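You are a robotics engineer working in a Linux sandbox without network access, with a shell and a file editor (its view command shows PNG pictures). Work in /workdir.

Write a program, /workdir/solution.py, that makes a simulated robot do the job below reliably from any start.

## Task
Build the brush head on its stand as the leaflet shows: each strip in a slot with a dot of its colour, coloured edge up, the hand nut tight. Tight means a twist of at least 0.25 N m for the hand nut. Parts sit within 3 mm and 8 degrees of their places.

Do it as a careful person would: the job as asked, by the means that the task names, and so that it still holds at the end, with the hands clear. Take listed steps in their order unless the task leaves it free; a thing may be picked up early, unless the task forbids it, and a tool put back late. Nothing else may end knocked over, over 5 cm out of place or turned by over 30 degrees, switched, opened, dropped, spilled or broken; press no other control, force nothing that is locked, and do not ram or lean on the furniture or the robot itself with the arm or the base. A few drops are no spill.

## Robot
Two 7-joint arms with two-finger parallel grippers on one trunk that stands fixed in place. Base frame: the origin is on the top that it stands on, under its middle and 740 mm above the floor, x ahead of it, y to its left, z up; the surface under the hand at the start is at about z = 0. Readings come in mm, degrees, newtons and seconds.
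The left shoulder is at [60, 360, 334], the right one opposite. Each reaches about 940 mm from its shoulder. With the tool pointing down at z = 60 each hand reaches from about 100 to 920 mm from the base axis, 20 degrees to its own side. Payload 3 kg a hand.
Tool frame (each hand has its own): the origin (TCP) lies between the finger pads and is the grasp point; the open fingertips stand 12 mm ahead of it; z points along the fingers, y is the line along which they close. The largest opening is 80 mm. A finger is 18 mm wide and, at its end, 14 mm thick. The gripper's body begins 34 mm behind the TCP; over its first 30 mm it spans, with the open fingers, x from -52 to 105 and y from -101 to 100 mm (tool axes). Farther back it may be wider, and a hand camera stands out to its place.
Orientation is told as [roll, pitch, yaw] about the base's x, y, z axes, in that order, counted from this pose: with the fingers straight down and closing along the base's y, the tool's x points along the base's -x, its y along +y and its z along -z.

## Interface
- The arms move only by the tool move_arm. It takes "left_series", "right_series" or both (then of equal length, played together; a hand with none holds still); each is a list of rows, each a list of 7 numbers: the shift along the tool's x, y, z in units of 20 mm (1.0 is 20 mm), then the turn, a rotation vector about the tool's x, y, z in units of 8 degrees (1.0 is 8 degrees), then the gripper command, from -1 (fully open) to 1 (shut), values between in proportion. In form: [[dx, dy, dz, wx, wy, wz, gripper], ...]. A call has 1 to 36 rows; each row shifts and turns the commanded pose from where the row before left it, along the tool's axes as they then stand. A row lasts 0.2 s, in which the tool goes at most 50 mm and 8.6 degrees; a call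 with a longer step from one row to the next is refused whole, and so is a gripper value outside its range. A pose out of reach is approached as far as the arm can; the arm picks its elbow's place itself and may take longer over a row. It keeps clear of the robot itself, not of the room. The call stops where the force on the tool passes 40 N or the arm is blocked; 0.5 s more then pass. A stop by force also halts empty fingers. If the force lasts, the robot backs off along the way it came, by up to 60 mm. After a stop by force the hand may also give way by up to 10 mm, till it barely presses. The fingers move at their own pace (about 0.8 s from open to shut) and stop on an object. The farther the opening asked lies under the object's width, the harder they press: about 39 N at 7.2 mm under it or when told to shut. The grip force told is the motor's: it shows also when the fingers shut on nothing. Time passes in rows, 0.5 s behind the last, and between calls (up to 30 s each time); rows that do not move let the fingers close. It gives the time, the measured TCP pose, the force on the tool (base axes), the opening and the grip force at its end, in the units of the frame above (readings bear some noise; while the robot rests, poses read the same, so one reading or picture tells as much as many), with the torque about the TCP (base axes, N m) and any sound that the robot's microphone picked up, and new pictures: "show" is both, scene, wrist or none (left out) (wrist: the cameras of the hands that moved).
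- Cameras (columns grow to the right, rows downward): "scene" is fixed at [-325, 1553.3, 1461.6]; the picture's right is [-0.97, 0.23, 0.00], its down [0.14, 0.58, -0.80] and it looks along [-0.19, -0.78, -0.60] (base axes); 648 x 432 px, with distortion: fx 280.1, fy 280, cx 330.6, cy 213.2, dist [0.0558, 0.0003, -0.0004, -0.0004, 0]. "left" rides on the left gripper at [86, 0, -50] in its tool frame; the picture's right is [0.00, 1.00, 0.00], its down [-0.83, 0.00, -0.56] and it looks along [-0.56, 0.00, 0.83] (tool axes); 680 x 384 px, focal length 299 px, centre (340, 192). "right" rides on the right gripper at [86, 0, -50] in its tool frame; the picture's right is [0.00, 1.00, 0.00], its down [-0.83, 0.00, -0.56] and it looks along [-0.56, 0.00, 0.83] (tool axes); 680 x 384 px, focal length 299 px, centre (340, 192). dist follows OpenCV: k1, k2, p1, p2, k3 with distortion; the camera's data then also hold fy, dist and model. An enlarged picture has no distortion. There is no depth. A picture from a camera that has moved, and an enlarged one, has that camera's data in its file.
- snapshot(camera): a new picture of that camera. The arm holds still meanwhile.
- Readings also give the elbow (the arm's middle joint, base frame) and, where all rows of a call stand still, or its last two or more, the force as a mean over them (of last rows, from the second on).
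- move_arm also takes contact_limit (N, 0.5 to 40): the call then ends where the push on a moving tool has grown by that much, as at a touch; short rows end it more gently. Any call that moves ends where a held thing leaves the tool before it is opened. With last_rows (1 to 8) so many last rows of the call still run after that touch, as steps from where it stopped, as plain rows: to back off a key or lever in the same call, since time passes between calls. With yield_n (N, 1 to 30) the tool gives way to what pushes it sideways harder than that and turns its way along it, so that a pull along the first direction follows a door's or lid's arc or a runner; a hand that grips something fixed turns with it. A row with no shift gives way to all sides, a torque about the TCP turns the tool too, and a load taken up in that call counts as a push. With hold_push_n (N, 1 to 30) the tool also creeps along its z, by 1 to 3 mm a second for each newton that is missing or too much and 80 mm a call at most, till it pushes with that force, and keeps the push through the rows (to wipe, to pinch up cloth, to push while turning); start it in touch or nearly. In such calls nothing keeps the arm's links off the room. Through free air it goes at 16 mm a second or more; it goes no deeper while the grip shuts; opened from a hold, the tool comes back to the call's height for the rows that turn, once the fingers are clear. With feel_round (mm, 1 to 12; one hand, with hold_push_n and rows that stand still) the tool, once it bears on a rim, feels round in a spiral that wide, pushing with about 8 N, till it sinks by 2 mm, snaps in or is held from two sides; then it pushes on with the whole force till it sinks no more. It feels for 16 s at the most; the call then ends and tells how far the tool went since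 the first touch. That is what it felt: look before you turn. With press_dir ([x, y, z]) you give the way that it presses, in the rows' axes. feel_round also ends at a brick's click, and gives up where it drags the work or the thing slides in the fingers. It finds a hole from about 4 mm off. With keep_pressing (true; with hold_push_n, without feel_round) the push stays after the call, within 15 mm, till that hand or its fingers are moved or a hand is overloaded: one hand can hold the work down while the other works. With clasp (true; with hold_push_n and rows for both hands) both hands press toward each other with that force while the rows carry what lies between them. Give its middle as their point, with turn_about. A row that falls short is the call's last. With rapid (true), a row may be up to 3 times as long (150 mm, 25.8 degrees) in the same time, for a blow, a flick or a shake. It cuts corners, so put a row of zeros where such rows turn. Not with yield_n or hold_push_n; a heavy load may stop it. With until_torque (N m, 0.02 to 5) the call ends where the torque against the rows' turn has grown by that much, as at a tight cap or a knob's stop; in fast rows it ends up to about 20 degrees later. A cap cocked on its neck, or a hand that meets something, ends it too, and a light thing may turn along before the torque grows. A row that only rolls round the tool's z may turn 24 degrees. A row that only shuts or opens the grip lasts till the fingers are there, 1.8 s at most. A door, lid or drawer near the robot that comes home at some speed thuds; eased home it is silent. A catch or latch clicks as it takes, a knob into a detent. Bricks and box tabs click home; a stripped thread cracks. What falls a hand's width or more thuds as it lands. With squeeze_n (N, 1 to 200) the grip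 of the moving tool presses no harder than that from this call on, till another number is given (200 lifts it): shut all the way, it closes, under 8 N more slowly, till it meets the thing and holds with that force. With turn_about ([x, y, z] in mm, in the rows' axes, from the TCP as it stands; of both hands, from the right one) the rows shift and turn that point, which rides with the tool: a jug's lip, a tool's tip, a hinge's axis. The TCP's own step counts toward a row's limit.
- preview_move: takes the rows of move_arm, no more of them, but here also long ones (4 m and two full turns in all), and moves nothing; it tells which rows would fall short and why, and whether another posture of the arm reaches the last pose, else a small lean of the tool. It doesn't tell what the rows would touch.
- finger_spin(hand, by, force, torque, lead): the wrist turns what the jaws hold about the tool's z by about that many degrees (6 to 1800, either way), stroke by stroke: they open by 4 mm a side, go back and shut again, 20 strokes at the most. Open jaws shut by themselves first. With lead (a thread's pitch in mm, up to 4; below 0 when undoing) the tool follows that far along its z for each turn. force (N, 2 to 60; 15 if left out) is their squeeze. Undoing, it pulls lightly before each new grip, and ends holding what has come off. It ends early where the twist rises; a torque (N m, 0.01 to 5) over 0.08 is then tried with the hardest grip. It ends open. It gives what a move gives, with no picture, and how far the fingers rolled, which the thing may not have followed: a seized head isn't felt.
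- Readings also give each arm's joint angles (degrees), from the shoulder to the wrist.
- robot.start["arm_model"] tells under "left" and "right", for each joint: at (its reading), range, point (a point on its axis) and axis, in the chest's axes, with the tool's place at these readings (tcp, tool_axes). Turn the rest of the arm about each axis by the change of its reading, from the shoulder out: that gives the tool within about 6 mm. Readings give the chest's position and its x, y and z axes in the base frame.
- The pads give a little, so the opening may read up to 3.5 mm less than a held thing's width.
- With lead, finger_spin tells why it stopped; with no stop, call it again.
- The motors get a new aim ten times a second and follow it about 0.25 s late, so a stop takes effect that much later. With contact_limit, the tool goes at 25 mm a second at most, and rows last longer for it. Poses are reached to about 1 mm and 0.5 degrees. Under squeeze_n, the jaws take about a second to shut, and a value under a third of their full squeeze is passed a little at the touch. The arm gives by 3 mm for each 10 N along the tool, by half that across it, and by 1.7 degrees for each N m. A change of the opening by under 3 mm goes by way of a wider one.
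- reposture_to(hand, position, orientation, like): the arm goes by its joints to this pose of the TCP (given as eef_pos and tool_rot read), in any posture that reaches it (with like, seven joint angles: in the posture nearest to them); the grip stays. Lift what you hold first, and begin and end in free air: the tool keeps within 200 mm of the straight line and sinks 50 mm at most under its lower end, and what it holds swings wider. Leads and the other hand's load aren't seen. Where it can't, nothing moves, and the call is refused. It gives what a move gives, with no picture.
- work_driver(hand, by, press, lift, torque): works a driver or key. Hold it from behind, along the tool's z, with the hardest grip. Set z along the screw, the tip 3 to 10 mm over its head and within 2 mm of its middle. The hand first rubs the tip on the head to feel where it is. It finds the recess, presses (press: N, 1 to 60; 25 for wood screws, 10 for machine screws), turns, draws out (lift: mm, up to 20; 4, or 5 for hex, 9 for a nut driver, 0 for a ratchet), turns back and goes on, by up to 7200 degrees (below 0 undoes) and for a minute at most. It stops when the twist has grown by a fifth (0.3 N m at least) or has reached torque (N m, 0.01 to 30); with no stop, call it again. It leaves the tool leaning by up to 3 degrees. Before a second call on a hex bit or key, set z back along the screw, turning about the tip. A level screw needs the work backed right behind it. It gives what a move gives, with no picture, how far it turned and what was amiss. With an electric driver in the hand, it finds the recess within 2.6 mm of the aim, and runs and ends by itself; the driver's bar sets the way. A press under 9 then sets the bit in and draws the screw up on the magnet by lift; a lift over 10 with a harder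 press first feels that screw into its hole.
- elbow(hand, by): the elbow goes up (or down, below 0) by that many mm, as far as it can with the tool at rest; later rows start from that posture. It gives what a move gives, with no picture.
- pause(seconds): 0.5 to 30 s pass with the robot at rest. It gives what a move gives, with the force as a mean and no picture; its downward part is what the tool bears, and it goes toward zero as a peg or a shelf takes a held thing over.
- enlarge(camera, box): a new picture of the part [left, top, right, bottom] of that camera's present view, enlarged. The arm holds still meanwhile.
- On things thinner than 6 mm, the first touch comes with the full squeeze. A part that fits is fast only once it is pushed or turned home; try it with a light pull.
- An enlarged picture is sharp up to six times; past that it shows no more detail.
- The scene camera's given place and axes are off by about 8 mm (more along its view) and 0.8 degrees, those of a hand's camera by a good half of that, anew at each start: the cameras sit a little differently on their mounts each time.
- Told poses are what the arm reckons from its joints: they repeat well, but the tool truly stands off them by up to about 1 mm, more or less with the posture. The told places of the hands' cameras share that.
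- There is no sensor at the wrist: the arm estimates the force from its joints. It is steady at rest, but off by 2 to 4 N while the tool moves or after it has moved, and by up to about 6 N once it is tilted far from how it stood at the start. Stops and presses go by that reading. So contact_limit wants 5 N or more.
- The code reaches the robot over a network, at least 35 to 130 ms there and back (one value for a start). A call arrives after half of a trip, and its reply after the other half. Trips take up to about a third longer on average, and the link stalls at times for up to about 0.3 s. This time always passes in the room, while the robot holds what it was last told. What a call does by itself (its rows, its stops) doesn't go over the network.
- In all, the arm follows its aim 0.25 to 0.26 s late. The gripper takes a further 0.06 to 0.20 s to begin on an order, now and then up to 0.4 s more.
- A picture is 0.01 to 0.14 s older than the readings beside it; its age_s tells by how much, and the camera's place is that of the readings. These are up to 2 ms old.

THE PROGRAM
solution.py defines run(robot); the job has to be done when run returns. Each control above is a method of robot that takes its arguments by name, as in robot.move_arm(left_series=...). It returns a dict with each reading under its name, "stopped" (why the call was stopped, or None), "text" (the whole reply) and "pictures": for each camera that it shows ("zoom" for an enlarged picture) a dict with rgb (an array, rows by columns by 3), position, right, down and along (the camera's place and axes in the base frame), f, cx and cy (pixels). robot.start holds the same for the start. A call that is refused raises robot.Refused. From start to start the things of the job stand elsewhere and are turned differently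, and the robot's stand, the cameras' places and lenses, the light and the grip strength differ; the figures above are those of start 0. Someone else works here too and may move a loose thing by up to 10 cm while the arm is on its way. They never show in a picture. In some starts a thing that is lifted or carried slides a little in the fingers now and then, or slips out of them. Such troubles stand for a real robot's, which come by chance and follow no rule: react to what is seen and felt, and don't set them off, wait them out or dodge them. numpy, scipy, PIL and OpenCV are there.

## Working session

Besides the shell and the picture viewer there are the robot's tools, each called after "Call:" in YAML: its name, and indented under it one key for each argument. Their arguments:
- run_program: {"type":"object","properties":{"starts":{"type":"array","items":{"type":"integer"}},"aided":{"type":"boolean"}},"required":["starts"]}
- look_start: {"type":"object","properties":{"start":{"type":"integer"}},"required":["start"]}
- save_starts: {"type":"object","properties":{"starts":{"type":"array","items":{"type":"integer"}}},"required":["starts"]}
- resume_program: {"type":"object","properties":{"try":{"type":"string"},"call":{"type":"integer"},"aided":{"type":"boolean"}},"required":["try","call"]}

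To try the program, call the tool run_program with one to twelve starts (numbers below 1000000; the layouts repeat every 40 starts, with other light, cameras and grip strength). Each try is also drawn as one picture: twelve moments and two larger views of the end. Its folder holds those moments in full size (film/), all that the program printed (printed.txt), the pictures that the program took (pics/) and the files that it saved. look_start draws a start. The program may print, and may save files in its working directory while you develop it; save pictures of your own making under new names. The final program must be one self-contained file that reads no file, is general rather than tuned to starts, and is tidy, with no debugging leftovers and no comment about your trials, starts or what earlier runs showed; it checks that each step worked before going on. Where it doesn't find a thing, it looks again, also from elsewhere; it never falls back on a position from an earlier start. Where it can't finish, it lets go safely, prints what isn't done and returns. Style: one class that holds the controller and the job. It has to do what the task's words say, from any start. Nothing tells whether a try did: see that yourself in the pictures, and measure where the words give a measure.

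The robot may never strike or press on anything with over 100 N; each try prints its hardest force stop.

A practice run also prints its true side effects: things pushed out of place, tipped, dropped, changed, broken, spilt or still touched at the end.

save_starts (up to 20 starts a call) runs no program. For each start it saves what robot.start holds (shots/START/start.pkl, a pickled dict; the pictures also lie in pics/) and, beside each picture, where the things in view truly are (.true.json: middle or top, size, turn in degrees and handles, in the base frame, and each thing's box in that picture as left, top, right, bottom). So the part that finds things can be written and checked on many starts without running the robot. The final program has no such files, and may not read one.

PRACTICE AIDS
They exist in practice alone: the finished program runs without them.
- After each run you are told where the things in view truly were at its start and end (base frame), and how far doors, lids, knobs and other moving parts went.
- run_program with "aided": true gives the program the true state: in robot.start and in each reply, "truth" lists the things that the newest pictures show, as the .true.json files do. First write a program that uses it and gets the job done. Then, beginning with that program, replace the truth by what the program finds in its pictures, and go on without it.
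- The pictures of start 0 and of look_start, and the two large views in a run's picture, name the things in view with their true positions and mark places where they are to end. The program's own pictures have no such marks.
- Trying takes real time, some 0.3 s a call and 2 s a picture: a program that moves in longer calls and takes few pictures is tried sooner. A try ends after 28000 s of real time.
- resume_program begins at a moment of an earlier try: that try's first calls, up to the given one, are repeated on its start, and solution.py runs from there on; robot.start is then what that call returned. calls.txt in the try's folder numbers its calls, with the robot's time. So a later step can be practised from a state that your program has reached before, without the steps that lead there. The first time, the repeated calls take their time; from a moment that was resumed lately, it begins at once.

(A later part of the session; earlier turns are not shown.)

```bash
cd /workdir && cat src/10_head.py src/20_motion.py
```

```text
"""Builds the sanding brush head on its stand with two arms and their hand cameras.

Lengths are in mm and angles in degrees; poses are 4 x 4 matrices in the base frame.
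"""
from itertools import product
from types import SimpleNamespace as Record

import cv2
import numpy as np
from scipy.spatial.transform import Rotation

HANDS = ("left", "right")
X, Y, Z = np.eye(3)
DOWN = np.diag([-1.0, 1.0, -1.0, 1.0])
PARKED = np.array([0.0, -30, 0, 80, 0, 80, 0])
CARRY_HEIGHT = 215.0
WOBBLE = (0.3, 0.3, 0.3, 0.04, 0.04, 0.04)

# The kit, from the leaflet and the parts' sizes. Radius and height of the round parts:
ROUND = {"ring": (16.0, 16.0), "flange": (28.0, 8.0), "hub": (29.0, 50.0), "washer": (15.0, 4.0), "nut": (20.0, 16.0)}
BORE = {"ring": 9.15, "flange": 9.1, "washer": 5.35, "nut": 5.4}
CHAMFER = {"ring": 0.14, "flange": 0.12, "washer": 0.115, "nut": 0.1}
DOT_RADIUS = 13.17
STRIP = np.array([58.0, 9.4, 49.5])
COLOURS = ("red", "blue")
STEPS = ("ring", "flange", "hub") + ("red",) * 4 + ("blue",) * 4 + ("flange", "ring", "washer", "nut")
NAMES = {"ring": "spacer ring", "flange": "end flange", "hub": "hub", "red": "red strip", "blue": "blue strip",
         "washer": "washer", "nut": "hand nut"}
THREAD_PITCH, TIGHT = 1.5, 0.5
# Heights over the underside of the stand:
PLATE, COLLAR, HUB_MIDDLE, SHOULDER, TIP = 18.0, 30.0, 79.2, 126.0, 146.0
BOARD_TOP, POST_TOP = 12.0, 20.0
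GRID = 2.0
SLOT_RADIUS, LEAD_IN = 46.8, 0.7
MOST_LEAN = 53

# How many mm of its height the pads should cover on each part, best first.
OVERLAPS = {"ring": (14, 11, 8), "flange": (6.4, 5.2, 9, 13), "hub": (24, 18, 12), "washer": (7.5, 6, 2.6), "nut": (12, 9.5, 7),
            "red": (19, 14.5, 10.5, 7.8), "blue": (19, 14.5, 10.5, 7.8)}
# How far a part may lean in the fingers and still be mounted without a new grip.
MOST_PITCH = {"ring": 24, "flange": 16, "hub": 16, "washer": 24, "nut": 4, "red": 40, "blue": 40}
# Offsets along the seat's x and y for further tries when a part doesn't go on.
NUDGES = ((0, 0), (0.8, 0), (-0.8, 0), (0, 0.9), (0, -0.9), (1.6, 0), (-1.6, 0), (0.8, 0.9), (0.8, -0.9))


def shift(x=0.0, y=0.0, z=0.0):
    pose = np.eye(4)
    pose[:3, 3] = x, y, z
    return pose


def turn(axis, angle):
    pose = np.eye(4)
    pose[:3, :3] = Rotation.from_rotvec(np.multiply(axis, angle), degrees=True).as_matrix()
    return pose


def apply(pose, points):
    return points @ np.swapaxes(pose[..., :3, :3], -1, -2) + pose[..., None, :3, 3]


def unit(vectors):
    return vectors / np.maximum(np.linalg.norm(vectors, axis=-1, keepdims=True), 1e-9)


def tilt_of(pose):
    return np.degrees(np.arccos(np.clip(pose[..., 2, 2], -1, 1)))


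def yaw_of(pose):
    return np.degrees(np.arctan2(pose[..., 1, 0], pose[..., 0, 0]))


def ramp(values, start, end):
    return np.clip((values - start) / (end - start), 0, 1)


def wrap(angle, period=360.0):
    return (angle + period / 2) % period - period / 2


def estimate(pose, sigma, kind=None):
    """An uncertain pose, with the spread of its shifts and turns along its own axes."""
    return Record(kind=kind, pose=pose, prior=pose, sigma=np.array(sigma, float), share=0.0, seen=0)


inv = np.linalg.inv


class BrushHeadJob:
    """The controller of both arms and the job that they do."""

    def __init__(self, robot):
        self.robot = robot
        self.now = robot.start
        self.arm = {hand: self.read_arm_model(hand) for hand in HANDS}
        self.aim = {hand: self.tcp(hand) for hand in HANDS}
        self.jaw = {hand: 80.0 for hand in HANDS}
        self.lens = {hand: estimate(np.eye(4), (5, 5, 5, 0.8, 0.8, 0.8)) for hand in HANDS}
        self.mount = {hand: inv(self.tcp(hand)) @ self.told_camera(self.now["pictures"][hand]) for hand in HANDS}
        self.frame = np.shape(self.now["pictures"]["left"]["rgb"])[:2]
        self.focal = self.now["pictures"]["left"]["f"]
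        self.wood = {}
        self.parked = set()
        self.builders = HANDS
        self.held = None
        self.board = None
        self.leaflet = None
        self.stand = None
        self.loose = []
        self.built = []
        self.setbacks = []
        self.last_seen = None
        self.outlines = {}

    # ------------------------------------------------------------------ kinematics

    def read_arm_model(self, hand):
        model, chest = self.now["arm_model"][hand], np.array(self.now["chest position"])
        axes = unit(np.array(model["axis"]))
        tool = shift(*(np.array(model["tcp"]) + chest))
        tool[:3, :3] = Rotation.from_matrix(np.array(model["tool_axes"]).T).as_matrix()
        low, high = np.array(model["range"]).T
        points = np.array(model["point"]) + chest
        return Record(at=np.array(model["at"]), low=low, high=high, points=points, shoulder=points[0], axes=axes,
                      cross=np.array([np.cross(np.eye(3), axis) for axis in axes]), tool=tool)

    def forward(self, hand, joints):
        """Tool poses, and a point and the direction of each joint's axis, for rows of joint angles."""
        arm = self.arm[hand]
        angles = np.radians(joints - arm.at)[..., None, None]
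        turns = np.eye(3) + np.sin(angles) * arm.cross + (1 - np.cos(angles)) * (arm.cross @ arm.cross)
        link = np.tile(np.eye(4), (len(joints), 1, 1))
        points, axes = [], []
        for i in range(7):
            points.append(link[:, :3, :3] @ arm.points[i] + link[:, :3, 3])
            axes.append(link[:, :3, :3] @ arm.axes[i])
            link[:, :3, :3] = link[:, :3, :3] @ turns[:, i]
            link[:, :3, 3] = points[-1] - link[:, :3, :3] @ arm.points[i]
        return link @ arm.tool, np.stack(points, 1), np.stack(axes, 1)

    def inverse(self, hand, poses, joints, rounds=16):
        """Damped least squares from the given postures; gives the postures and which of them reach their pose."""
        low, high = self.arm[hand].low + 2.5, self.arm[hand].high - [2.5, 2.5, 2.5, 0.8, 2.5, 2.5, 2.5]
        for _ in range(rounds):
            tool, points, axes = self.forward(hand, joints)
            twist = Rotation.from_matrix(poses[:, :3, :3] @ tool[:, :3, :3].transpose(0, 2, 1)).as_rotvec()
            error = np.hstack([(poses[:, :3, 3] - tool[:, :3, 3]) / 300, twist])
            reached = np.linalg.norm(error, axis=1) < 0.002
            if reached.all():
                break
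            jacobian = np.concatenate([np.cross(axes, tool[:, None, :3, 3] - points) / 300, axes], 2)
            weighted = jacobian * np.clip(np.minimum(joints - low, high - joints) / 4, 0.03, 1)[..., None]
            gain = np.linalg.solve(jacobian.transpose(0, 2, 1) @ weighted + 1e-4 * np.eye(6), error[..., None])
            step = np.degrees((weighted @ gain)[..., 0])
            joints = np.clip(joints + step * np.minimum(1, 25 / (np.abs(step).max(1, keepdims=True) + 1e-9)), low, high)
        return joints, reached

    def first_postures(self, hand, poses, swivel):
        """Guesses with the arm pointing at each pose, the elbow swung aside by swivel and the wrist rolled to fit."""
        arm = self.arm[hand]
        wrist = poses[:, :3, 3] - 200 * poses[:, :3, 2] - arm.shoulder
        bearing = np.degrees(np.arctan2(wrist[:, 1], wrist[:, 0])) * np.sign(arm.axes[0, 2])
        far = np.clip((np.hypot(wrist[:, 0], wrist[:, 1]) - 300) / 450, 0, 1)
        joints = np.outer(1 - far, [0, -20, 0, 160, 0, 45, 0]) + np.outer(far, [0, 45, 0, 70, 0, 65, 0])
        joints[:, 0] = bearing + swivel * np.where(joints[:, 1] > 0, 0.7, 0.9)
        joints[:, 2] = -swivel
        tool, _, axes = self.forward(hand, joints)
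        across = np.cross(tool[:, :3, 1], poses[:, :3, 1])
        roll = np.degrees(np.arctan2((across * axes[:, 6]).sum(1), (tool[:, :3, 1] * poses[:, :3, 1]).sum(1)))
        middle = (arm.low[6] + arm.high[6]) / 2
        joints[:, 6] = middle + wrap(roll - middle)
        return np.clip(joints, arm.low + 5, arm.high - 5)

    # ------------------------------------------------------------------ solids and clearance

    @staticmethod
    def solid(pose, half_x, half_y, half_z, radius=0.0):
        """A box about the pose whose upright edges are rounded outward by radius: a cylinder if it has no width."""
        return Record(pose=pose, back=inv(pose), half=np.array([half_x, half_y, half_z]), radius=radius)

    @staticmethod
    def gap(points, solids):
        """Signed distance from each point to the nearest solid."""
        nearest = np.full(points.shape[:-1], 1e3, np.float32)
        for solid in solids:
            local = points @ solid.back[:3, :3].T.astype(np.float32) + solid.back[:3, 3].astype(np.float32)
            x, y, z = np.moveaxis(np.abs(local) - solid.half.astype(np.float32), -1, 0)
            side = np.hypot(np.maximum(x, 0), np.maximum(y, 0)) + np.minimum(np.maximum(x, y), 0) - solid.radius
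            nearest = np.minimum(nearest, np.hypot(np.maximum(side, 0), np.maximum(z, 0))
                                 + np.minimum(np.maximum(side, z), 0))
        return nearest

    def part_solids(self, kind, pose):
        if kind in COLOURS:
            return [self.solid(pose, *STRIP / 2)]
        if kind == "stand":
            return [self.solid(pose @ shift(z=COLLAR / 2), 0, 0, COLLAR / 2, 22),
                    self.solid(pose @ shift(z=SHOULDER / 2), 6, 6, SHOULDER / 2),
                    self.solid(pose @ shift(z=TIP / 2), 0, 0, TIP / 2, 5)]
        return [self.solid(pose, 0, 0, ROUND[kind][1] / 2, ROUND[kind][0])]

    def rack_pose(self, colour, index):
        """Where a strip stands in its rack on the kit board."""
        return self.board @ shift(44 * index - 22, 160 if colour == "red" else -160, BOARD_TOP + STRIP[2] / 2) @ turn(Z, -90)

    def ground(self):
        """The bench, the kit board and the stand's plate."""
        bench = self.solid(shift(300, 0, -50), 1000, 2000, 50)
        return [bench] if self.board is None else [bench, self.solid(self.board, 130, 290, BOARD_TOP), self.plate()]

    def on_bench(self, point):
        """Whether a place lies safely on this job's part of the bench."""
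        ahead, aside, _ = (inv(self.board) @ shift(*point))[:3, 3]
        return point[0] > 60 and ahead < 250 and abs(aside) < 295

    def plate(self):
        return self.solid(self.stand.pose @ shift(z=PLATE / 2), 65, 65, PLATE / 2)

    def racks(self):
        return [self.solid(self.rack_pose(colour, i) @ shift(z=-STRIP[2] / 2), 30, 11, 10) for colour in COLOURS for i in range(4)]

    def post(self):
        return self.solid(self.board @ shift(-90, 45), 0, 0, POST_TOP, 9)

    def leaflet_solid(self):
        """The leaning leaflet; as long as it isn't found, a wall where it could stand."""
        if self.leaflet is None:
            return self.solid(self.board @ shift(155) @ turn(Y, 27) @ shift(150, 0, 148), 150, 300, 152)
        return self.solid(self.leaflet @ turn(Y, 27) @ shift(150, 0, 148), 150, 222, 152)

    def fixtures(self):
        """The racks, the washer's post, the leaflet, the wall and the things of the neighbouring job."""
        if self.board is None:
            return [self.solid(shift(700), 250, 2000, 270), self.solid(shift(300), 200, 2000, 160),
                    self.solid(shift(1185), 500, 2000, 2000)]
        return self.racks() + [
            self.solid(self.board @ shift(895), 500, 2000, 2000),
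            self.leaflet_solid(), self.solid(self.board @ shift(-90, 45, BOARD_TOP), 20, 20, 2), self.post(),
            self.solid(self.board @ shift(-25, -620), 102, 297, 19),
            self.solid(self.board @ shift(130, -615), 16, 302, 63),
            self.solid(self.board @ shift(300, -900), 150, 300, 280)]

    def things(self, without=()):
        """The solids of the spindle and of all known parts."""
        parts = [part for part in [self.stand] + self.loose + self.built
                 if part is not None and part is not self.held and not any(part is other for other in without)]
        return [solid for part in parts for solid in self.part_solids(part.kind, part.pose)]

    def column(self, hand):
        """The room that has to be left round the foot and the column of an arm."""
        foot = shift(*self.arm[hand].shoulder[:2])
        return [self.solid(foot @ shift(-25), 25, 0, 104, 101.5), self.solid(foot @ shift(-25), 25, 0, 152, 95),
                self.solid(foot, 0, 0, 400, 66)]

    def trunk(self):
        return [self.solid(shift(-60), 0, 0, 1100, 64), self.solid(shift(-60), 0, 0, 40, 85)]

    def body(self):
        """The robot's fixed parts."""
        return self.trunk() + self.column("left") + self.column("right")

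    @staticmethod
    def box_points(low, high, spacing):
        """Points on the faces of a box."""
        axes = [np.linspace(a, b, int(np.ceil((b - a) / spacing)) + 1) for a, b in zip(low, high)]
        grid = np.stack(np.meshgrid(*axes), -1).reshape(-1, 3)
        return grid[(np.isclose(grid, low) | np.isclose(grid, high)).any(1)]

    def finger_points(self, opening):
        finger = np.vstack([self.box_points((-9, 0, -6), (9, 14, 12), 5),
                            self.box_points((-10, 9, -16), (10, 20, -14), 7),
                            self.box_points((-11, 14, -34), (11, 26, -22), 8)]) + Y * opening / 2
        return np.vstack([finger, finger * [1, -1, 1]])

    def palm_points(self):
        return np.vstack([self.box_points((-21, -100, -34), (21, 100, -34), 9),
                          self.box_points((-28, -103, -100), (28, 103, -48), 20),
                          self.box_points((-54, -18, -86), (-31, 18, -48), 10),
                          self.box_points((68, -16, -86), (107, 16, -49), 12),
                          self.box_points((30, -6, -100), (68, 6, -72), 14)])

    def surface_points(self, solid, margin=0.0):
        """Points on the surface of a box or a cylinder, or so far outside it."""
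        half = solid.half + [solid.radius, solid.radius, 0] + margin
        points = self.box_points(-half, half, 8)
        if solid.radius:
            points[:, :2] /= np.maximum(1, np.hypot(points[:, 0], points[:, 1]) / half[0])[:, None]
        return apply(solid.pose, points)

    def part_points(self, kind, pose):
        return self.surface_points(self.part_solids(kind, pose)[0])

    def link_gap(self, hand, joints):
        """How far the links of the arm stay from the room, the trunk, its own column and the other arm."""
        tool, points, _ = self.forward(hand, joints)
        elbow, wrist = points[:, 3:4], points[:, 4:5]
        housing = apply(tool, np.outer([-150, -225], Z))
        links = np.hstack([elbow + (wrist - elbow) * np.linspace(0, 1, 7)[:, None], housing, (wrist + housing[:, 1:]) / 2])
        others = self.fixtures() + self.things() + self.trunk() + self.column(self.other(hand))
        shoulder = self.arm[self.other(hand)].shoulder
        palm = np.abs(apply(tool, np.outer(np.linspace(-70, 70, 5), Y) - 70 * Z) - shoulder)
        return np.min([self.gap(links, others).min(1) - 58,
                       self.gap(links[:, 2:], self.column(hand)).min(1) - 52,
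                       np.linalg.norm(np.hstack([links[:, :7], points[:, 6:]]) - shoulder, axis=2).min(1) - 198,
                       np.linalg.norm(np.maximum(palm - 62 * Y, 0), axis=2).min(1) - 130], 0)

    def hand_cost(self, poses, opening, target=None, leeway=0.0):
        """The cost of tool poses by how close the hand comes to things; infinite where it could touch."""
        shape = poses.shape[:-2]
        poses = poses.reshape(-1, 4, 4).astype(np.float32)
        fingers = apply(poses, self.finger_points(opening).astype(np.float32))
        palm = apply(poses, self.palm_points().astype(np.float32))
        centres = poses[:, :3, 3]

        def least(points, solids, reach):
            return self.gap(points, [s for s in solids if self.gap(centres, [s]).min() < reach]).min(1)

        margins = [(least(fingers, self.ground(), 80), 1.2, 1.5),
                   (least(fingers, self.fixtures() + self.things([target]), 90) + leeway, 1.5, 6.0),
                   (least(palm, self.fixtures() + self.things() + self.ground(), 170) + leeway, 2.0, 8.0),
                   (least(np.hstack([palm, fingers[:, ::3]]), self.body(), 170) + leeway, 0.0, 15.0)]
        cost = sum(np.where(gap < need, np.inf, 12 * np.clip((wish - gap) / wish, 0, 1) ** 2) for gap, need, wish in margins)
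        return cost.reshape(shape)

    def setback_cost(self, hand, paths):
        """The cost of paths that pass near poses where this hand has failed; infinite where it has failed twice."""
        near, same = np.zeros((2, len(paths)))
        for pose in (pose for who, pose in self.setbacks if who == hand):
            offsets = inv(pose) @ paths
            apart, likeness = np.linalg.norm(offsets[..., :3, 3], axis=-1), np.trace(offsets, axis1=-2, axis2=-1)
            near += ((apart < 20) & (likeness > 3.88)).any(1)
            same += ((apart < 5) & (likeness > 3.98)).any(1)
        return np.where(same < 2, 20 * near, np.inf)

    def arm_cost(self, hand, paths):
        """The cost of the best posture that follows each path, and that posture at the path's first pose."""
        arm = self.arm[hand]
        best, first = np.full(len(paths), np.inf), np.zeros((len(paths), 7))
        for swivel in (0, 30, -30, 60, -60):
            rows = np.flatnonzero(best > 8 + 0.3 * max(abs(swivel) - 30, 0))
            if not len(rows):
                break
            joints = self.first_postures(hand, paths[rows, -1], swivel)
            cost = np.zeros(len(rows))
            for k in reversed(range(paths.shape[1])):
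                joints, reached = self.inverse(hand, paths[rows, k], joints)
                slack = np.minimum(joints - arm.low, arm.high - joints)
                slack[:, 3] = np.minimum(slack[:, 3], joints[:, 3] - 32)
                room = self.link_gap(hand, joints)
                here = (12 * (np.clip(1 - slack / 16, 0, None) ** 2).sum(1) + 10 * np.clip(1 - room / 25, 0, 1)
                        + 0.05 * np.abs(joints[:, 4]))
                cost = np.maximum(cost, np.where(reached & (room > 0), here, np.inf))
            cost += 0.1 * abs(swivel)
            better = cost < best[rows]
            best[rows[better]], first[rows[better]] = cost[better], joints[better]
        return best + self.setback_cost(hand, paths), first

    def plan(self, hand, paths, costs, opening, target=None, enough=4):
        """The cheapest ways to follow one of the paths (rows of tool poses), best first."""
        paths, costs, ways = np.asarray(paths), np.asarray(costs, float), []
        order = np.argsort(costs, kind="stable")
        for begin in range(0, len(order), 150):
            rows = order[begin:begin + 150]
            if len(ways) >= enough and ways[enough // 2].cost <= costs[rows[0]] + 2:
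                break
            near = self.hand_cost(paths[rows, -1], opening, target)
            rows, near = rows[np.isfinite(near)], near[np.isfinite(near)]
            if len(rows):
                arm, joints = self.arm_cost(hand, paths[rows])
                ways += [Record(hand=hand, index=row, path=paths[row], joints=joints[i], cost=costs[row] + near[i] + arm[i],
                                checked=False) for i, row in enumerate(rows) if np.isfinite(arm[i])]
            ways.sort(key=lambda way: way.cost)
            ways = self.with_free_course(ways, opening, target, enough)
        return ways[:enough]

    def with_free_course(self, ways, opening, target, enough):
        """Drops the leading ways on which the hand would touch something before their last pose."""
        kept = []
        for i, way in enumerate(ways):
            if len(kept) == enough:
                return kept + ways[i:]
            if not way.checked:
                course = [pose for a, b in zip(way.path, way.path[1:]) for pose in self.between(a, b, 14)[:-1]]
                way.checked = not course or np.isfinite(self.hand_cost(np.array(course), opening, target)).all()
            if way.checked:
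                kept.append(way)
        return kept

    @staticmethod
    def between(start, end, step):
        """Poses along the straight way from start to end, without the start."""
        twist = Rotation.from_matrix(start[:3, :3].T @ end[:3, :3]).as_rotvec(degrees=True)
        move = end[:3, 3] - start[:3, 3]
        count = int(np.ceil(max(np.linalg.norm(move) / step, np.linalg.norm(twist) / 8, 0.5)))
        return [shift(*move * k / count) @ start @ turn(twist, k / count) for k in range(1, count + 1)]

    # ------------------------------------------------------------------ motion

    @staticmethod
    def other(hand):
        return HANDS[1 - HANDS.index(hand)]

    def tcp(self, hand):
        pose = shift(*self.now[hand + "_eef_pos"])
        pose[:3, :3] = Rotation.from_euler("xyz", self.now[hand + "_tool_rot"], degrees=True).as_matrix()
        return pose @ DOWN

    def joints(self, hand):
        return np.array(self.now[hand + "_joint angles"], float)

    def rows(self, hand, poses):
        """The rows of move_arm that lead from the commanded pose through the poses."""
        rows, last = [], self.aim[hand]
        for pose in poses:
            step = inv(last) @ pose
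            twist = Rotation.from_matrix(step[:3, :3]).as_rotvec(degrees=True)
            rows.append([float(value) for value in (*step[:3, 3] / 20, *twist / 8, 1 - self.jaw[hand] / 40)])
            last = pose
        return rows

    def move(self, hand, target, step=35.0, **options):
        """Moves the tool straight to the target; tells whether it got there without a stop."""
        self.parked.discard(hand)
        poses = self.between(self.aim[hand], target, step)
        for begin in range(0, len(poses), 36):
            batch, start = poses[begin:begin + 36], self.aim[hand]
            self.now = self.robot.move_arm(**{hand + "_series": self.rows(hand, batch)}, **options)
            here, stop = self.tcp(hand), self.now["stopped"]
            if stop and "on the row's line" in stop:
                way = batch[-1][:3, 3] - start[:3, 3]
                share = np.clip((here[:3, 3] - start[:3, 3]) @ way / max(way @ way, 1e-9), 0, 1)
                self.aim[hand] = shift(*start[:3, 3] + share * way - batch[-1][:3, 3]) @ batch[int(share * (len(batch) - 1))]
                self.aim[hand][:3, 3] = start[:3, 3] + share * way
                return False
            if stop or np.linalg.norm(here[:3, 3] - batch[-1][:3, 3]) > 6:
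                self.aim[hand] = here
                return False
            self.aim[hand] = batch[-1]
        return True

    def home_in(self, hand, target, step, **options):
        """Like move, but makes up for how far the tool stands off its commanded place."""
        self.aim[hand] = shift(*self.tcp(hand)[:3, 3] - self.aim[hand][:3, 3]) @ self.aim[hand]
        return self.move(hand, target, step, **options)

    def set_jaws(self, hand, opening):
        self.jaw[hand] = float(np.clip(opening, 0, 80))
        self.now = self.robot.move_arm(**{hand + "_series": self.rows(hand, [self.aim[hand]])})

    def spin(self, hand, sense, torque):
        """Spins the nut down (1) or up (-1) its thread till something stops it; gives the reason."""
        for _ in range(3):
            self.now = self.robot.finger_spin(hand=hand, by=1200 * sense, force=15, torque=torque, lead=THREAD_PITCH * sense)
            self.aim[hand], self.jaw[hand] = self.tcp(hand), self.now[hand + "_opening"]
            if self.now["stopped"]:
                break
        return self.now["stopped"] or ""

    def in_reach(self, hand, poses):
        """Asks the robot whether the arm can follow the poses from where it stands."""
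        return "fall short" not in self.robot.preview_move(**{hand + "_series": self.rows(hand, poses)})["text"]

    def reposture(self, hand, joints, pose=None):
        pose = self.forward(hand, joints[None])[0][0] if pose is None else pose
        angles = Rotation.from_matrix((pose @ DOWN)[:3, :3]).as_euler("xyz", degrees=True)
        try:
            self.now = self.robot.reposture_to(hand=hand, position=pose[:3, 3].tolist(), orientation=angles.tolist(),
                                               like=joints.tolist())
        except self.robot.Refused:
            return False
        self.parked.discard(hand)
        arrived = not self.now["stopped"] and np.linalg.norm(self.tcp(hand)[:3, 3] - pose[:3, 3]) < 4
        self.aim[hand] = pose if arrived else self.tcp(hand)
        return arrived

    def sweep_is_free(self, hand, start, end):
        """Whether the arm and its load stay clear of the room while the joints go evenly from start to end."""
        postures = np.linspace(start, end, 20)
        poses, links = self.forward(hand, postures)[0], self.link_gap(hand, postures)
        points = [self.finger_points(self.jaw[hand])[::4], self.palm_points()[::2]]
        if self.held is not None and self.held.hand == hand:
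            points.append(self.part_points(self.held.kind, self.held.in_hand))
        gaps = self.gap(apply(poses, np.vstack(points)), self.ground() + self.fixtures() + self.things()).min(1)
        return gaps.min() > min(20.0, gaps[0] - 3, gaps[-1] - 3) and links.min() > min(0.0, links[0], links[-1]) - 3

    def swing(self, hand, joints, pose=None):
        """Goes by the joints to a posture, over a raised posture if the direct way is barred."""
        start = self.joints(hand)
        if self.sweep_is_free(hand, start, joints) and self.reposture(hand, joints, pose):
            return True
        for share in (0.25, 0.5, 0.8):
            start = self.joints(hand)
            over = (start + joints) / 2
            over[1:6] += share * (PARKED - over)[1:6]
            if self.sweep_is_free(hand, start, over) and self.sweep_is_free(hand, over, joints):
                return self.reposture(hand, over) and self.reposture(hand, joints, pose)
        return False

    def rise(self, hand, height=CARRY_HEIGHT):
        """Lifts the tool to the height, backing out along its fingers if it cannot go straight up."""
        here = self.aim[hand]
        lift = height - here[2, 3]
        if lift < 3:
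            return
        ways = [shift(z=lift) @ here, here @ shift(z=lift / min(here[2, 2], -0.5))]
        self.move(hand, next((way for way in ways if self.in_reach(hand, [way])), ways[0]))

    def park(self, hand):
        if hand not in self.parked:
            self.rise(hand)
            if not (self.swing(hand, PARKED) or self.swing(hand, PARKED)):
                raise RuntimeError(f"the {hand} arm cannot get out of the way")
            self.parked.add(hand)

    def enter(self, way):
        """Brings the arm to the first pose of a planned way; tells whether it can follow the rest."""
        self.park(self.other(way.hand))
        self.rise(way.hand, min(CARRY_HEIGHT, way.path[0][2, 3]))
        if not self.swing(way.hand, way.joints, way.path[0]):
            if "left the tool" not in (self.now["stopped"] or ""):
                self.setbacks.append((way.hand, way.path[0]))
            return False
        if len(way.path) > 1 and not self.in_reach(way.hand, way.path[1:]):
            self.setbacks += [(way.hand, way.path[-1])] * 2
            return False
        return True
```

```bash
cd /workdir && cat src/30_camera.py src/40_fit.py
```

```text
    # ------------------------------------------------------------------ cameras

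    @staticmethod
    def told_camera(picture):
        pose = shift(*picture["position"])
        axes = np.column_stack([picture["right"], picture["down"], picture["along"]])
        pose[:3, :3] = Rotation.from_matrix(axes).as_matrix()
        return pose

    def shot(self, hand, picture):
        image = cv2.GaussianBlur(np.asarray(picture["rgb"], np.float32), (0, 0), 0.7)
        return Record(hand=hand, image=image, told=self.told_camera(picture), wobble=estimate(np.eye(4), WOBBLE), f=picture["f"],
                      centre=np.array([picture["cx"], picture["cy"]]) - 0.5, tool=self.tcp(hand),
                      opening=self.now[hand + "_opening"])

    def camera(self, shot):
        return shot.told @ self.lens[shot.hand].pose @ shot.wobble.pose

    def project(self, shot, points):
        local = apply(inv(self.camera(shot)), np.atleast_2d(points))
        return shot.centre + shot.f * local[..., :2] / np.maximum(local[..., 2:], 1.0)

    def cast(self, shot, pixels, height):
        """Where the rays through the pixels meet the level plane at the height."""
        camera, pixels = self.camera(shot), np.atleast_2d(pixels)
        rays = np.column_stack([(pixels - shot.centre) / shot.f, np.ones(len(pixels))]) @ camera[:3, :3].T
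        return camera[:3, 3] + rays * (height - camera[2, 3]) / np.minimum(rays[:, 2:], -1e-3)

    def settle(self, hand):
        self.now = self.robot.move_arm(**{hand + "_series": self.rows(hand, [self.aim[hand]])})

    def wide_shot(self, hand):
        return self.shot(hand, self.robot.snapshot(camera=hand)["pictures"][hand])

    def close_shot(self, hand, point, reach):
        """An enlarged picture that shows reach mm round the point."""
        size = np.array(self.frame[::-1], float)
        local = apply(inv(self.tcp(hand) @ self.mount[hand] @ self.lens[hand].pose), np.atleast_2d(point))[0]
        depth = max(local[2], 30.0)
        half = size / size[1] * np.clip(self.focal * reach / depth, size[1] / 12, size[1] / 2)
        middle = np.clip(size / 2 + self.focal * local[:2] / depth, half, size - half)
        box = [float(value) for value in (*middle - half, *middle + half)]
        return self.shot(hand, self.robot.enlarge(camera=hand, box=box)["pictures"]["zoom"])

    def view_pose(self, hand, target, distance, slant, yaw):
        """The tool pose from which the camera sees the target, slanted from straight above, clear of the fingers."""
        sight = self.mount[hand][:3, :3] @ unit(np.array([0, -0.15, 1]))
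        pose = turn(Z, yaw) @ turn(Y, np.degrees(np.arctan2(-sight[0], sight[2])) - slant) @ DOWN
        pose[:3, 3] = target - pose[:3, :3] @ (self.mount[hand][:3, 3] + distance * sight)
        return pose

    def bearing(self, hand, point):
        offset = np.asarray(point)[:2] - self.arm[hand].shoulder[:2]
        return np.degrees(np.arctan2(offset[1], offset[0]))

    def go_look(self, hands, target, distance, slant=0.0, yaw=0.0):
        """Takes one of the hands to a view as near to the wished one as it can; gives that hand, or None."""
        ways = []
        for hand in hands:
            options = [(a, b, c) for a in (0, 60, -50) for b in (0, 15, -15, 30) for c in (0, 25, -25, 50, -50)]
            paths = [[self.view_pose(hand, target, distance + a, slant + b, self.bearing(hand, target) + yaw + c)]
                     for a, b, c in options]
            costs = [0.08 * abs(a) + 0.4 * abs(b) + 0.2 * abs(c) + 1e3 * (path[0][2, 3] < CARRY_HEIGHT - 25)
                     + 4 * (hand in self.parked) for (a, b, c), path in zip(options, paths)]
            ways += [way for way in self.plan(hand, paths, costs, 80, enough=3) if way.cost < 1e3]
        for way in sorted(ways, key=lambda way: way.cost):
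            if self.enter(way):
                self.settle(way.hand)
                return way.hand
        return None

    # ------------------------------------------------------------------ outlines of the things

    @staticmethod
    def edges(starts, ends, first, second, spacing, smooth=False):
        """Samples along straight edges: point, direction, the normals of both faces, and 1 if only a silhouette."""
        rows = []
        for start, end, one, other in zip(*np.broadcast_arrays(*np.atleast_2d(starts, ends, first, second))):
            count = max(1, round(np.linalg.norm(end - start) / spacing))
            rows += [[*start + (end - start) * (k + 0.5) / count, *unit(end - start), *one, *other, smooth]
                     for k in range(count)]
        return np.array(rows)

    @staticmethod
    def polygon(radius, sides):
        """The corners of a regular polygon whose sides touch the circle, one of them on the x axis."""
        angles = (np.arange(sides) + 0.5) * 2 * np.pi / sides
        return radius / np.cos(np.pi / sides) * np.column_stack([np.cos(angles), np.sin(angles), 0 * angles])

    def loop(self, corners, face, spacing):
        """An outline that lies in a face, such as the rim of a hole."""
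        return self.edges(corners, np.roll(corners, -1, 0), face, face, spacing)

    def prism(self, corners, low, high, spacing, underside=True):
        following = np.roll(corners, -1, 0)
        sides = unit(np.cross(following - corners, Z))
        rows = [self.edges(corners + high * Z, following + high * Z, Z, sides, spacing),
                self.edges(corners + low * Z, corners + high * Z, np.roll(sides, 1, 0), sides, spacing, len(corners) > 8)]
        if underside:
            rows.append(self.edges(corners + low * Z, following + low * Z, -Z, sides, spacing))
        return np.vstack(rows)

    @staticmethod
    def turned(rows, count):
        """The samples repeated evenly round the z axis."""
        turns = [turn(Z, 360 * k / count)[:3, :3] for k in range(count)]
        return np.vstack([np.column_stack([(rows[:, :12].reshape(-1, 3) @ one.T).reshape(-1, 12), rows[:, 12]]) for one in turns])

    def hub_outline(self):
        radius, top = ROUND["hub"][0], ROUND["hub"][1] / 2 * Z
        slot = np.array([[28.9, 2.42, 0], [25.1, 2.42, 0], [24.7, 4.9, 0], [17.07, 4.9, 0]]) + top
        slot = np.vstack([slot, slot[::-1] * [1, -1, 1]])
        body = self.prism(self.polygon(radius, 40), -top[2], top[2], 6)
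        body = body[(np.abs(wrap(np.degrees(np.arctan2(body[:, 1], body[:, 0])), 45)) > 3) | (body[:, 12] > 0)]
        lips = self.edges(slot[[0, -1]], slot[[0, -1]] - 2 * top, X, X, 8)
        sector = np.vstack([self.edges(slot[:-1], slot[1:], Z, Z, 3), lips,
                            self.edges(slot[:-1] - 2 * top, slot[1:] - 2 * top, -Z, -Z, 3),
                            self.loop(self.polygon(2.75, 8) + DOT_RADIUS * X + top, Z, 3)])
        return np.vstack([body, self.turned(sector, 8), self.loop(self.polygon(6.3, 4) + top, Z, 3)])

    def strip_outline(self):
        top, rows = STRIP[2] / 2, []
        for side in (Y, -Y):
            cap, flap, head = 4.7 * side + top * Z, 4.5 * side - top * Z, 4.6 * side - 29 * X
            rows += [self.edges(cap - 16 * X, cap + 28.8 * X, Z, side, 3),
                     self.edges(flap - 16 * X, flap + 28.8 * X, -Z, side, 4),
                     self.edges(flap - 9.6 * X, flap - 9.6 * X + (2 * top - 1) * Z, side, side, 4),
                     self.edges(flap + 28.8 * X, flap + 28.8 * X + 2 * top * Z, X, side, 4),
                     self.edges(head + (top - 0.25) * Z, head + (top - 0.25) * Z + 7 * X, Z, side, 2.5),
                     self.edges(head + (top - 0.25) * Z, head + (1.5 - top) * Z, -X, side, 4)]
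        for x, z, first, second in ((-16, top, Z, Z), (28.8, top, Z, X), (-29, top - 0.25, Z, -X),
                                    (-29, 0.45 - top, -Z, -X), (-10, -top, -Z, -Z), (28.8, -top, -Z, X)):
            rows.append(self.edges(np.array([x, 4.6, z]), np.array([x, -4.6, z]), first, second, 1.5))
        return np.vstack(rows)

    def stand_outline(self):
        rounding, rows = 2.5, []
        for angle in np.radians(np.arange(15, 180, 30)):
            normals = [np.sin(a) * X + np.cos(a) * Z for a in (angle - np.pi / 12, angle + np.pi / 12)]
            middle = (65 - rounding) * X + (PLATE - rounding if angle < np.pi / 2 else rounding) * Z
            middle = middle + rounding * unit(sum(normals))
            rows.append(self.edges(middle - 60 * Y, middle + 60 * Y, *normals, 8, True))
        thread = self.prism(self.polygon(4.95, 16), SHOULDER, TIP - 3, 3, False)
        return np.vstack([self.turned(np.vstack(rows), 4), self.prism(self.polygon(22, 36), PLATE, COLLAR - 1, 6, False),
                          self.prism(self.polygon(6, 4), COLLAR, SHOULDER - 1.5, 6, False), thread[thread[:, 12] > 0],
                          self.prism(self.polygon(4.1, 16), TIP - 1.8, TIP, 2)])

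    def round_outline(self, kind):
        radius, top = ROUND[kind][0] - CHAMFER[kind], ROUND[kind][1] / 2 - CHAMFER[kind]
        rows = [self.loop(self.polygon(BORE[kind], 24) + top * face, face, 3) for face in (Z, -Z)]
        if kind == "nut":
            rows += [self.prism(self.polygon(radius * np.cos(np.pi / 8), 8), top - 11.8, top, 3),
                     self.loop(self.polygon(12, 24) - top * Z, -Z, 3)]
        else:
            rows.append(self.prism(self.polygon(radius, 40), -top, top, 3))
        return np.vstack(rows)

    def outline(self, kind):
        if kind not in self.outlines:
            special = {"red": self.strip_outline, "blue": self.strip_outline, "hub": self.hub_outline, "stand": self.stand_outline}
            self.outlines[kind] = special[kind]() if kind in special else self.round_outline(kind)
        return self.outlines[kind]

    # ------------------------------------------------------------------ fitting outlines to pictures

    def facing(self, shot, kind, pose):
        """The samples of an outline that are turned to the camera."""
        rows = self.outline(kind)
        sight = unit((inv(pose) @ self.camera(shot))[:3, 3] - rows[:, :3])
        one, other = (rows[:, 6:9] * sight).sum(1), (rows[:, 9:12] * sight).sum(1)
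        shown = np.where(rows[:, 12] > 0, one * other < 0, np.maximum(one, other) > 0.12)
        return rows[shown & (np.abs((rows[:, 3:6] * sight).sum(1)) < 0.97)]

    def finger_solids(self, shot):
        blocks = ((3, 9, 7, 7, 9), (-14, 10, 13, 7, 9), (-30, 11, 20, 7, 9))
        return [self.solid(shot.tool @ shift(0, side * (shot.opening / 2 + out), z), half_x, half_y, half_z)
                for side in (1, -1) for z, half_x, out, half_y, half_z in blocks]

    def in_view(self, shot, points, screens):
        """Which points lie in the picture with none of the solids before them."""
        pixels, eye = self.project(shot, points), self.camera(shot)[:3, 3]
        shown = ((pixels > 4) & (pixels < np.array(shot.image.shape[1::-1]) - 5)).all(1)
        rays = points[shown, None] + unit(eye - points[shown])[:, None] * np.arange(3, 150, 3.0)[:, None]
        if shown.any():
            near = [solid for solid in screens if self.gap(rays[:, ::6], [solid]).min() < 10]
            shown[shown] = self.gap(rays, near).min(1) > -0.4
        ahead = apply(inv(self.camera(shot)), points)
        on_hand = apply(inv(shot.tool), eye + unit(points - eye)[:, None] * np.arange(50, 135, 3.0)[:, None])
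        fingers = self.gap(apply(shot.tool, on_hand), self.finger_solids(shot)) < 0.6
        before = np.arange(50, 135, 3.0) < np.linalg.norm(ahead, axis=1)[:, None] - 2
        return shown & (ahead[:, 2] > 20) & ~(fingers & before).any(1)

    def visible(self, shot, part):
        rows = self.facing(shot, part.kind, part.pose)
        screens = self.things(without=[part] if part.kind != "stand" else []) + self.racks() + [self.plate()]
        if self.held is not None and self.held is not part and self.held.hand == shot.hand:
            screens += self.part_solids(self.held.kind, shot.tool @ self.held.in_hand)
        return rows[self.in_view(shot, apply(part.pose, rows[:, :3]), screens)]

    def trace(self, shot, pose, rows):
        """The samples' pixels, their unit normals in the picture, and the pixels to a mm."""
        points = apply(pose, rows[:, :3])
        pixels = self.project(shot, points)
        along = unit(self.project(shot, points + rows[:, 3:6] @ pose[:3, :3].T) - pixels)
        return pixels, along[:, ::-1] * [1, -1], shot.f / np.linalg.norm(pose[:3, 3] - self.camera(shot)[:3, 3])

    def match(self, shot, part, rows, reach):
        """The picture's nearest clear edge within reach mm of each sample."""
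        pixels, normals, scale = self.trace(shot, part.pose, rows)
        span = max(reach * scale, 2.0)
        offsets = np.arange(-np.ceil(span) - 2, np.ceil(span) + 2.1, 1.0)
        beside = np.linspace(-1, 1, 5)[:, None, None, None] * np.clip(0.7 * scale, 0.7, 4) * normals[:, None, ::-1] * [1, -1]
        grid = (pixels[:, None] + offsets[:, None] * normals[:, None] + beside).astype(np.float32)
        profile = np.mean([cv2.remap(shot.image, *np.moveaxis(layer, -1, 0), cv2.INTER_CUBIC, borderMode=cv2.BORDER_REPLICATE)
                           for layer in grid], 0)
        slope = np.linalg.norm(profile[:, 2:] - profile[:, :-2], axis=2)
        before, here, after = slope[:, :-2], slope[:, 1:-1], slope[:, 2:]
        contrast = here / (profile[:, 2:-2].mean(2) + 40)
        merit = np.sqrt(np.minimum(contrast, 0.6)) * np.exp(-(offsets[2:-2] / span) ** 2)
        merit *= (here >= before) & (here > after) & (contrast > 0.05)
        best = np.arange(len(rows)), merit.argmax(1)
        offset = offsets[2:-2][best[1]] + 0.5 * (before - after)[best] / np.minimum((before - 2 * here + after)[best], -1e-6)
        found = merit[best] > 0
        return Record(shot=shot, part=part, points=rows[found, :3], normals=normals[found], scale=scale, span=span,
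                      pixels=(pixels + offset[:, None] * normals)[found], count=len(rows),
                      strength=np.minimum(contrast[best][found] / 0.15, 1))

    def coarse_match(self, shot, part):
        """The part's outline as a whole, matched to where it lies best on the picture's edges."""
        rows = self.facing(shot, part.kind, part.pose)[::6]
        pixels, normals, scale = self.trace(shot, self.rank_poses(shot, part.kind, [part.pose], 26)[0][1], rows)
        return Record(shot=shot, part=part, points=rows[:, :3], normals=normals, scale=scale, span=50 * scale, pixels=pixels,
                      strength=1.0)

    def misfit(self, match):
        """How far, in pixels, each matched sample lies from its edge."""
        return ((self.project(match.shot, apply(match.part.pose, match.points)) - match.pixels) * match.normals).sum(1)

    def adjust(self, matches, unknowns):
        """One robust Gauss-Newton step of the unknown poses, each held by its prior."""
        place = {id(unknown): slice(6 * i, 6 * i + 6) for i, unknown in enumerate(unknowns)}
        weights = np.concatenate([np.concatenate([u.sigma[:3], np.radians(u.sigma[3:])]) ** -2.0 for u in unknowns])
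        drifts = [inv(unknown.prior) @ unknown.pose for unknown in unknowns]
        normal = np.diag(weights)
        slope = weights * np.concatenate([[*d[:3, 3], *Rotation.from_matrix(d[:3, :3]).as_rotvec()] for d in drifts])
        for match in matches:
            shot, relative = match.shot, inv(self.camera(match.shot)) @ match.part.pose
            local, error = apply(relative, match.points), self.misfit(match)
            pull = shot.f / local[:, 2:] * np.column_stack([match.normals, -(match.normals * local[:, :2]).sum(1) / local[:, 2]])
            own = pull @ relative[:3, :3]
            seen = -np.hstack([pull, np.cross(local, pull)])
            blocks = [(place.get(id(unknown)), block) for unknown, block in (
                (match.part, np.hstack([own, np.cross(match.points, own)])), (shot.wobble, seen), (self.lens[shot.hand], seen))]
            noise = np.hypot(0.25, 0.08 * match.scale) * np.sqrt(max(1, len(error) / 25))
            weight = match.strength / (1 + (error / (0.3 * match.span)) ** 2) ** 2 / noise ** 2
            for rows, one in (block for block in blocks if block[0]):
                slope[rows] += one.T @ (weight * error)
                for columns, other in (block for block in blocks if block[0]):
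                    normal[rows, columns] += one.T @ (weight[:, None] * other)
        for unknown, step in zip(unknowns, np.linalg.solve(normal, -slope).reshape(-1, 6)):
            unknown.pose = unknown.pose @ shift(*step[:3]) @ turn(step[3:], np.degrees(1))

    def fit(self, shots, parts, reaches, also=()):
        """Moves the parts (and also the other unknowns) till their outlines lie on the pictures' edges.

        Each part gets the share of its visible outline that was found.
        """
        for reach in reaches:
            seen = [(shot, part, self.visible(shot, part)) for shot in shots for part in parts]
            matches = [self.match(shot, part, rows, reach) for shot, part, rows in seen if len(rows) >= 12]
            for _ in range(3):
                self.adjust(matches, [*parts, *also])
        for part in parts:
            own = [match for match in matches if match.part is part]
            found = sum(match.strength[np.abs(self.misfit(match)) < 0.7 + 0.25 * match.scale].sum() for match in own)
            part.seen = sum(match.count for match in own)
            part.share = found / max(part.seen, 1)
```

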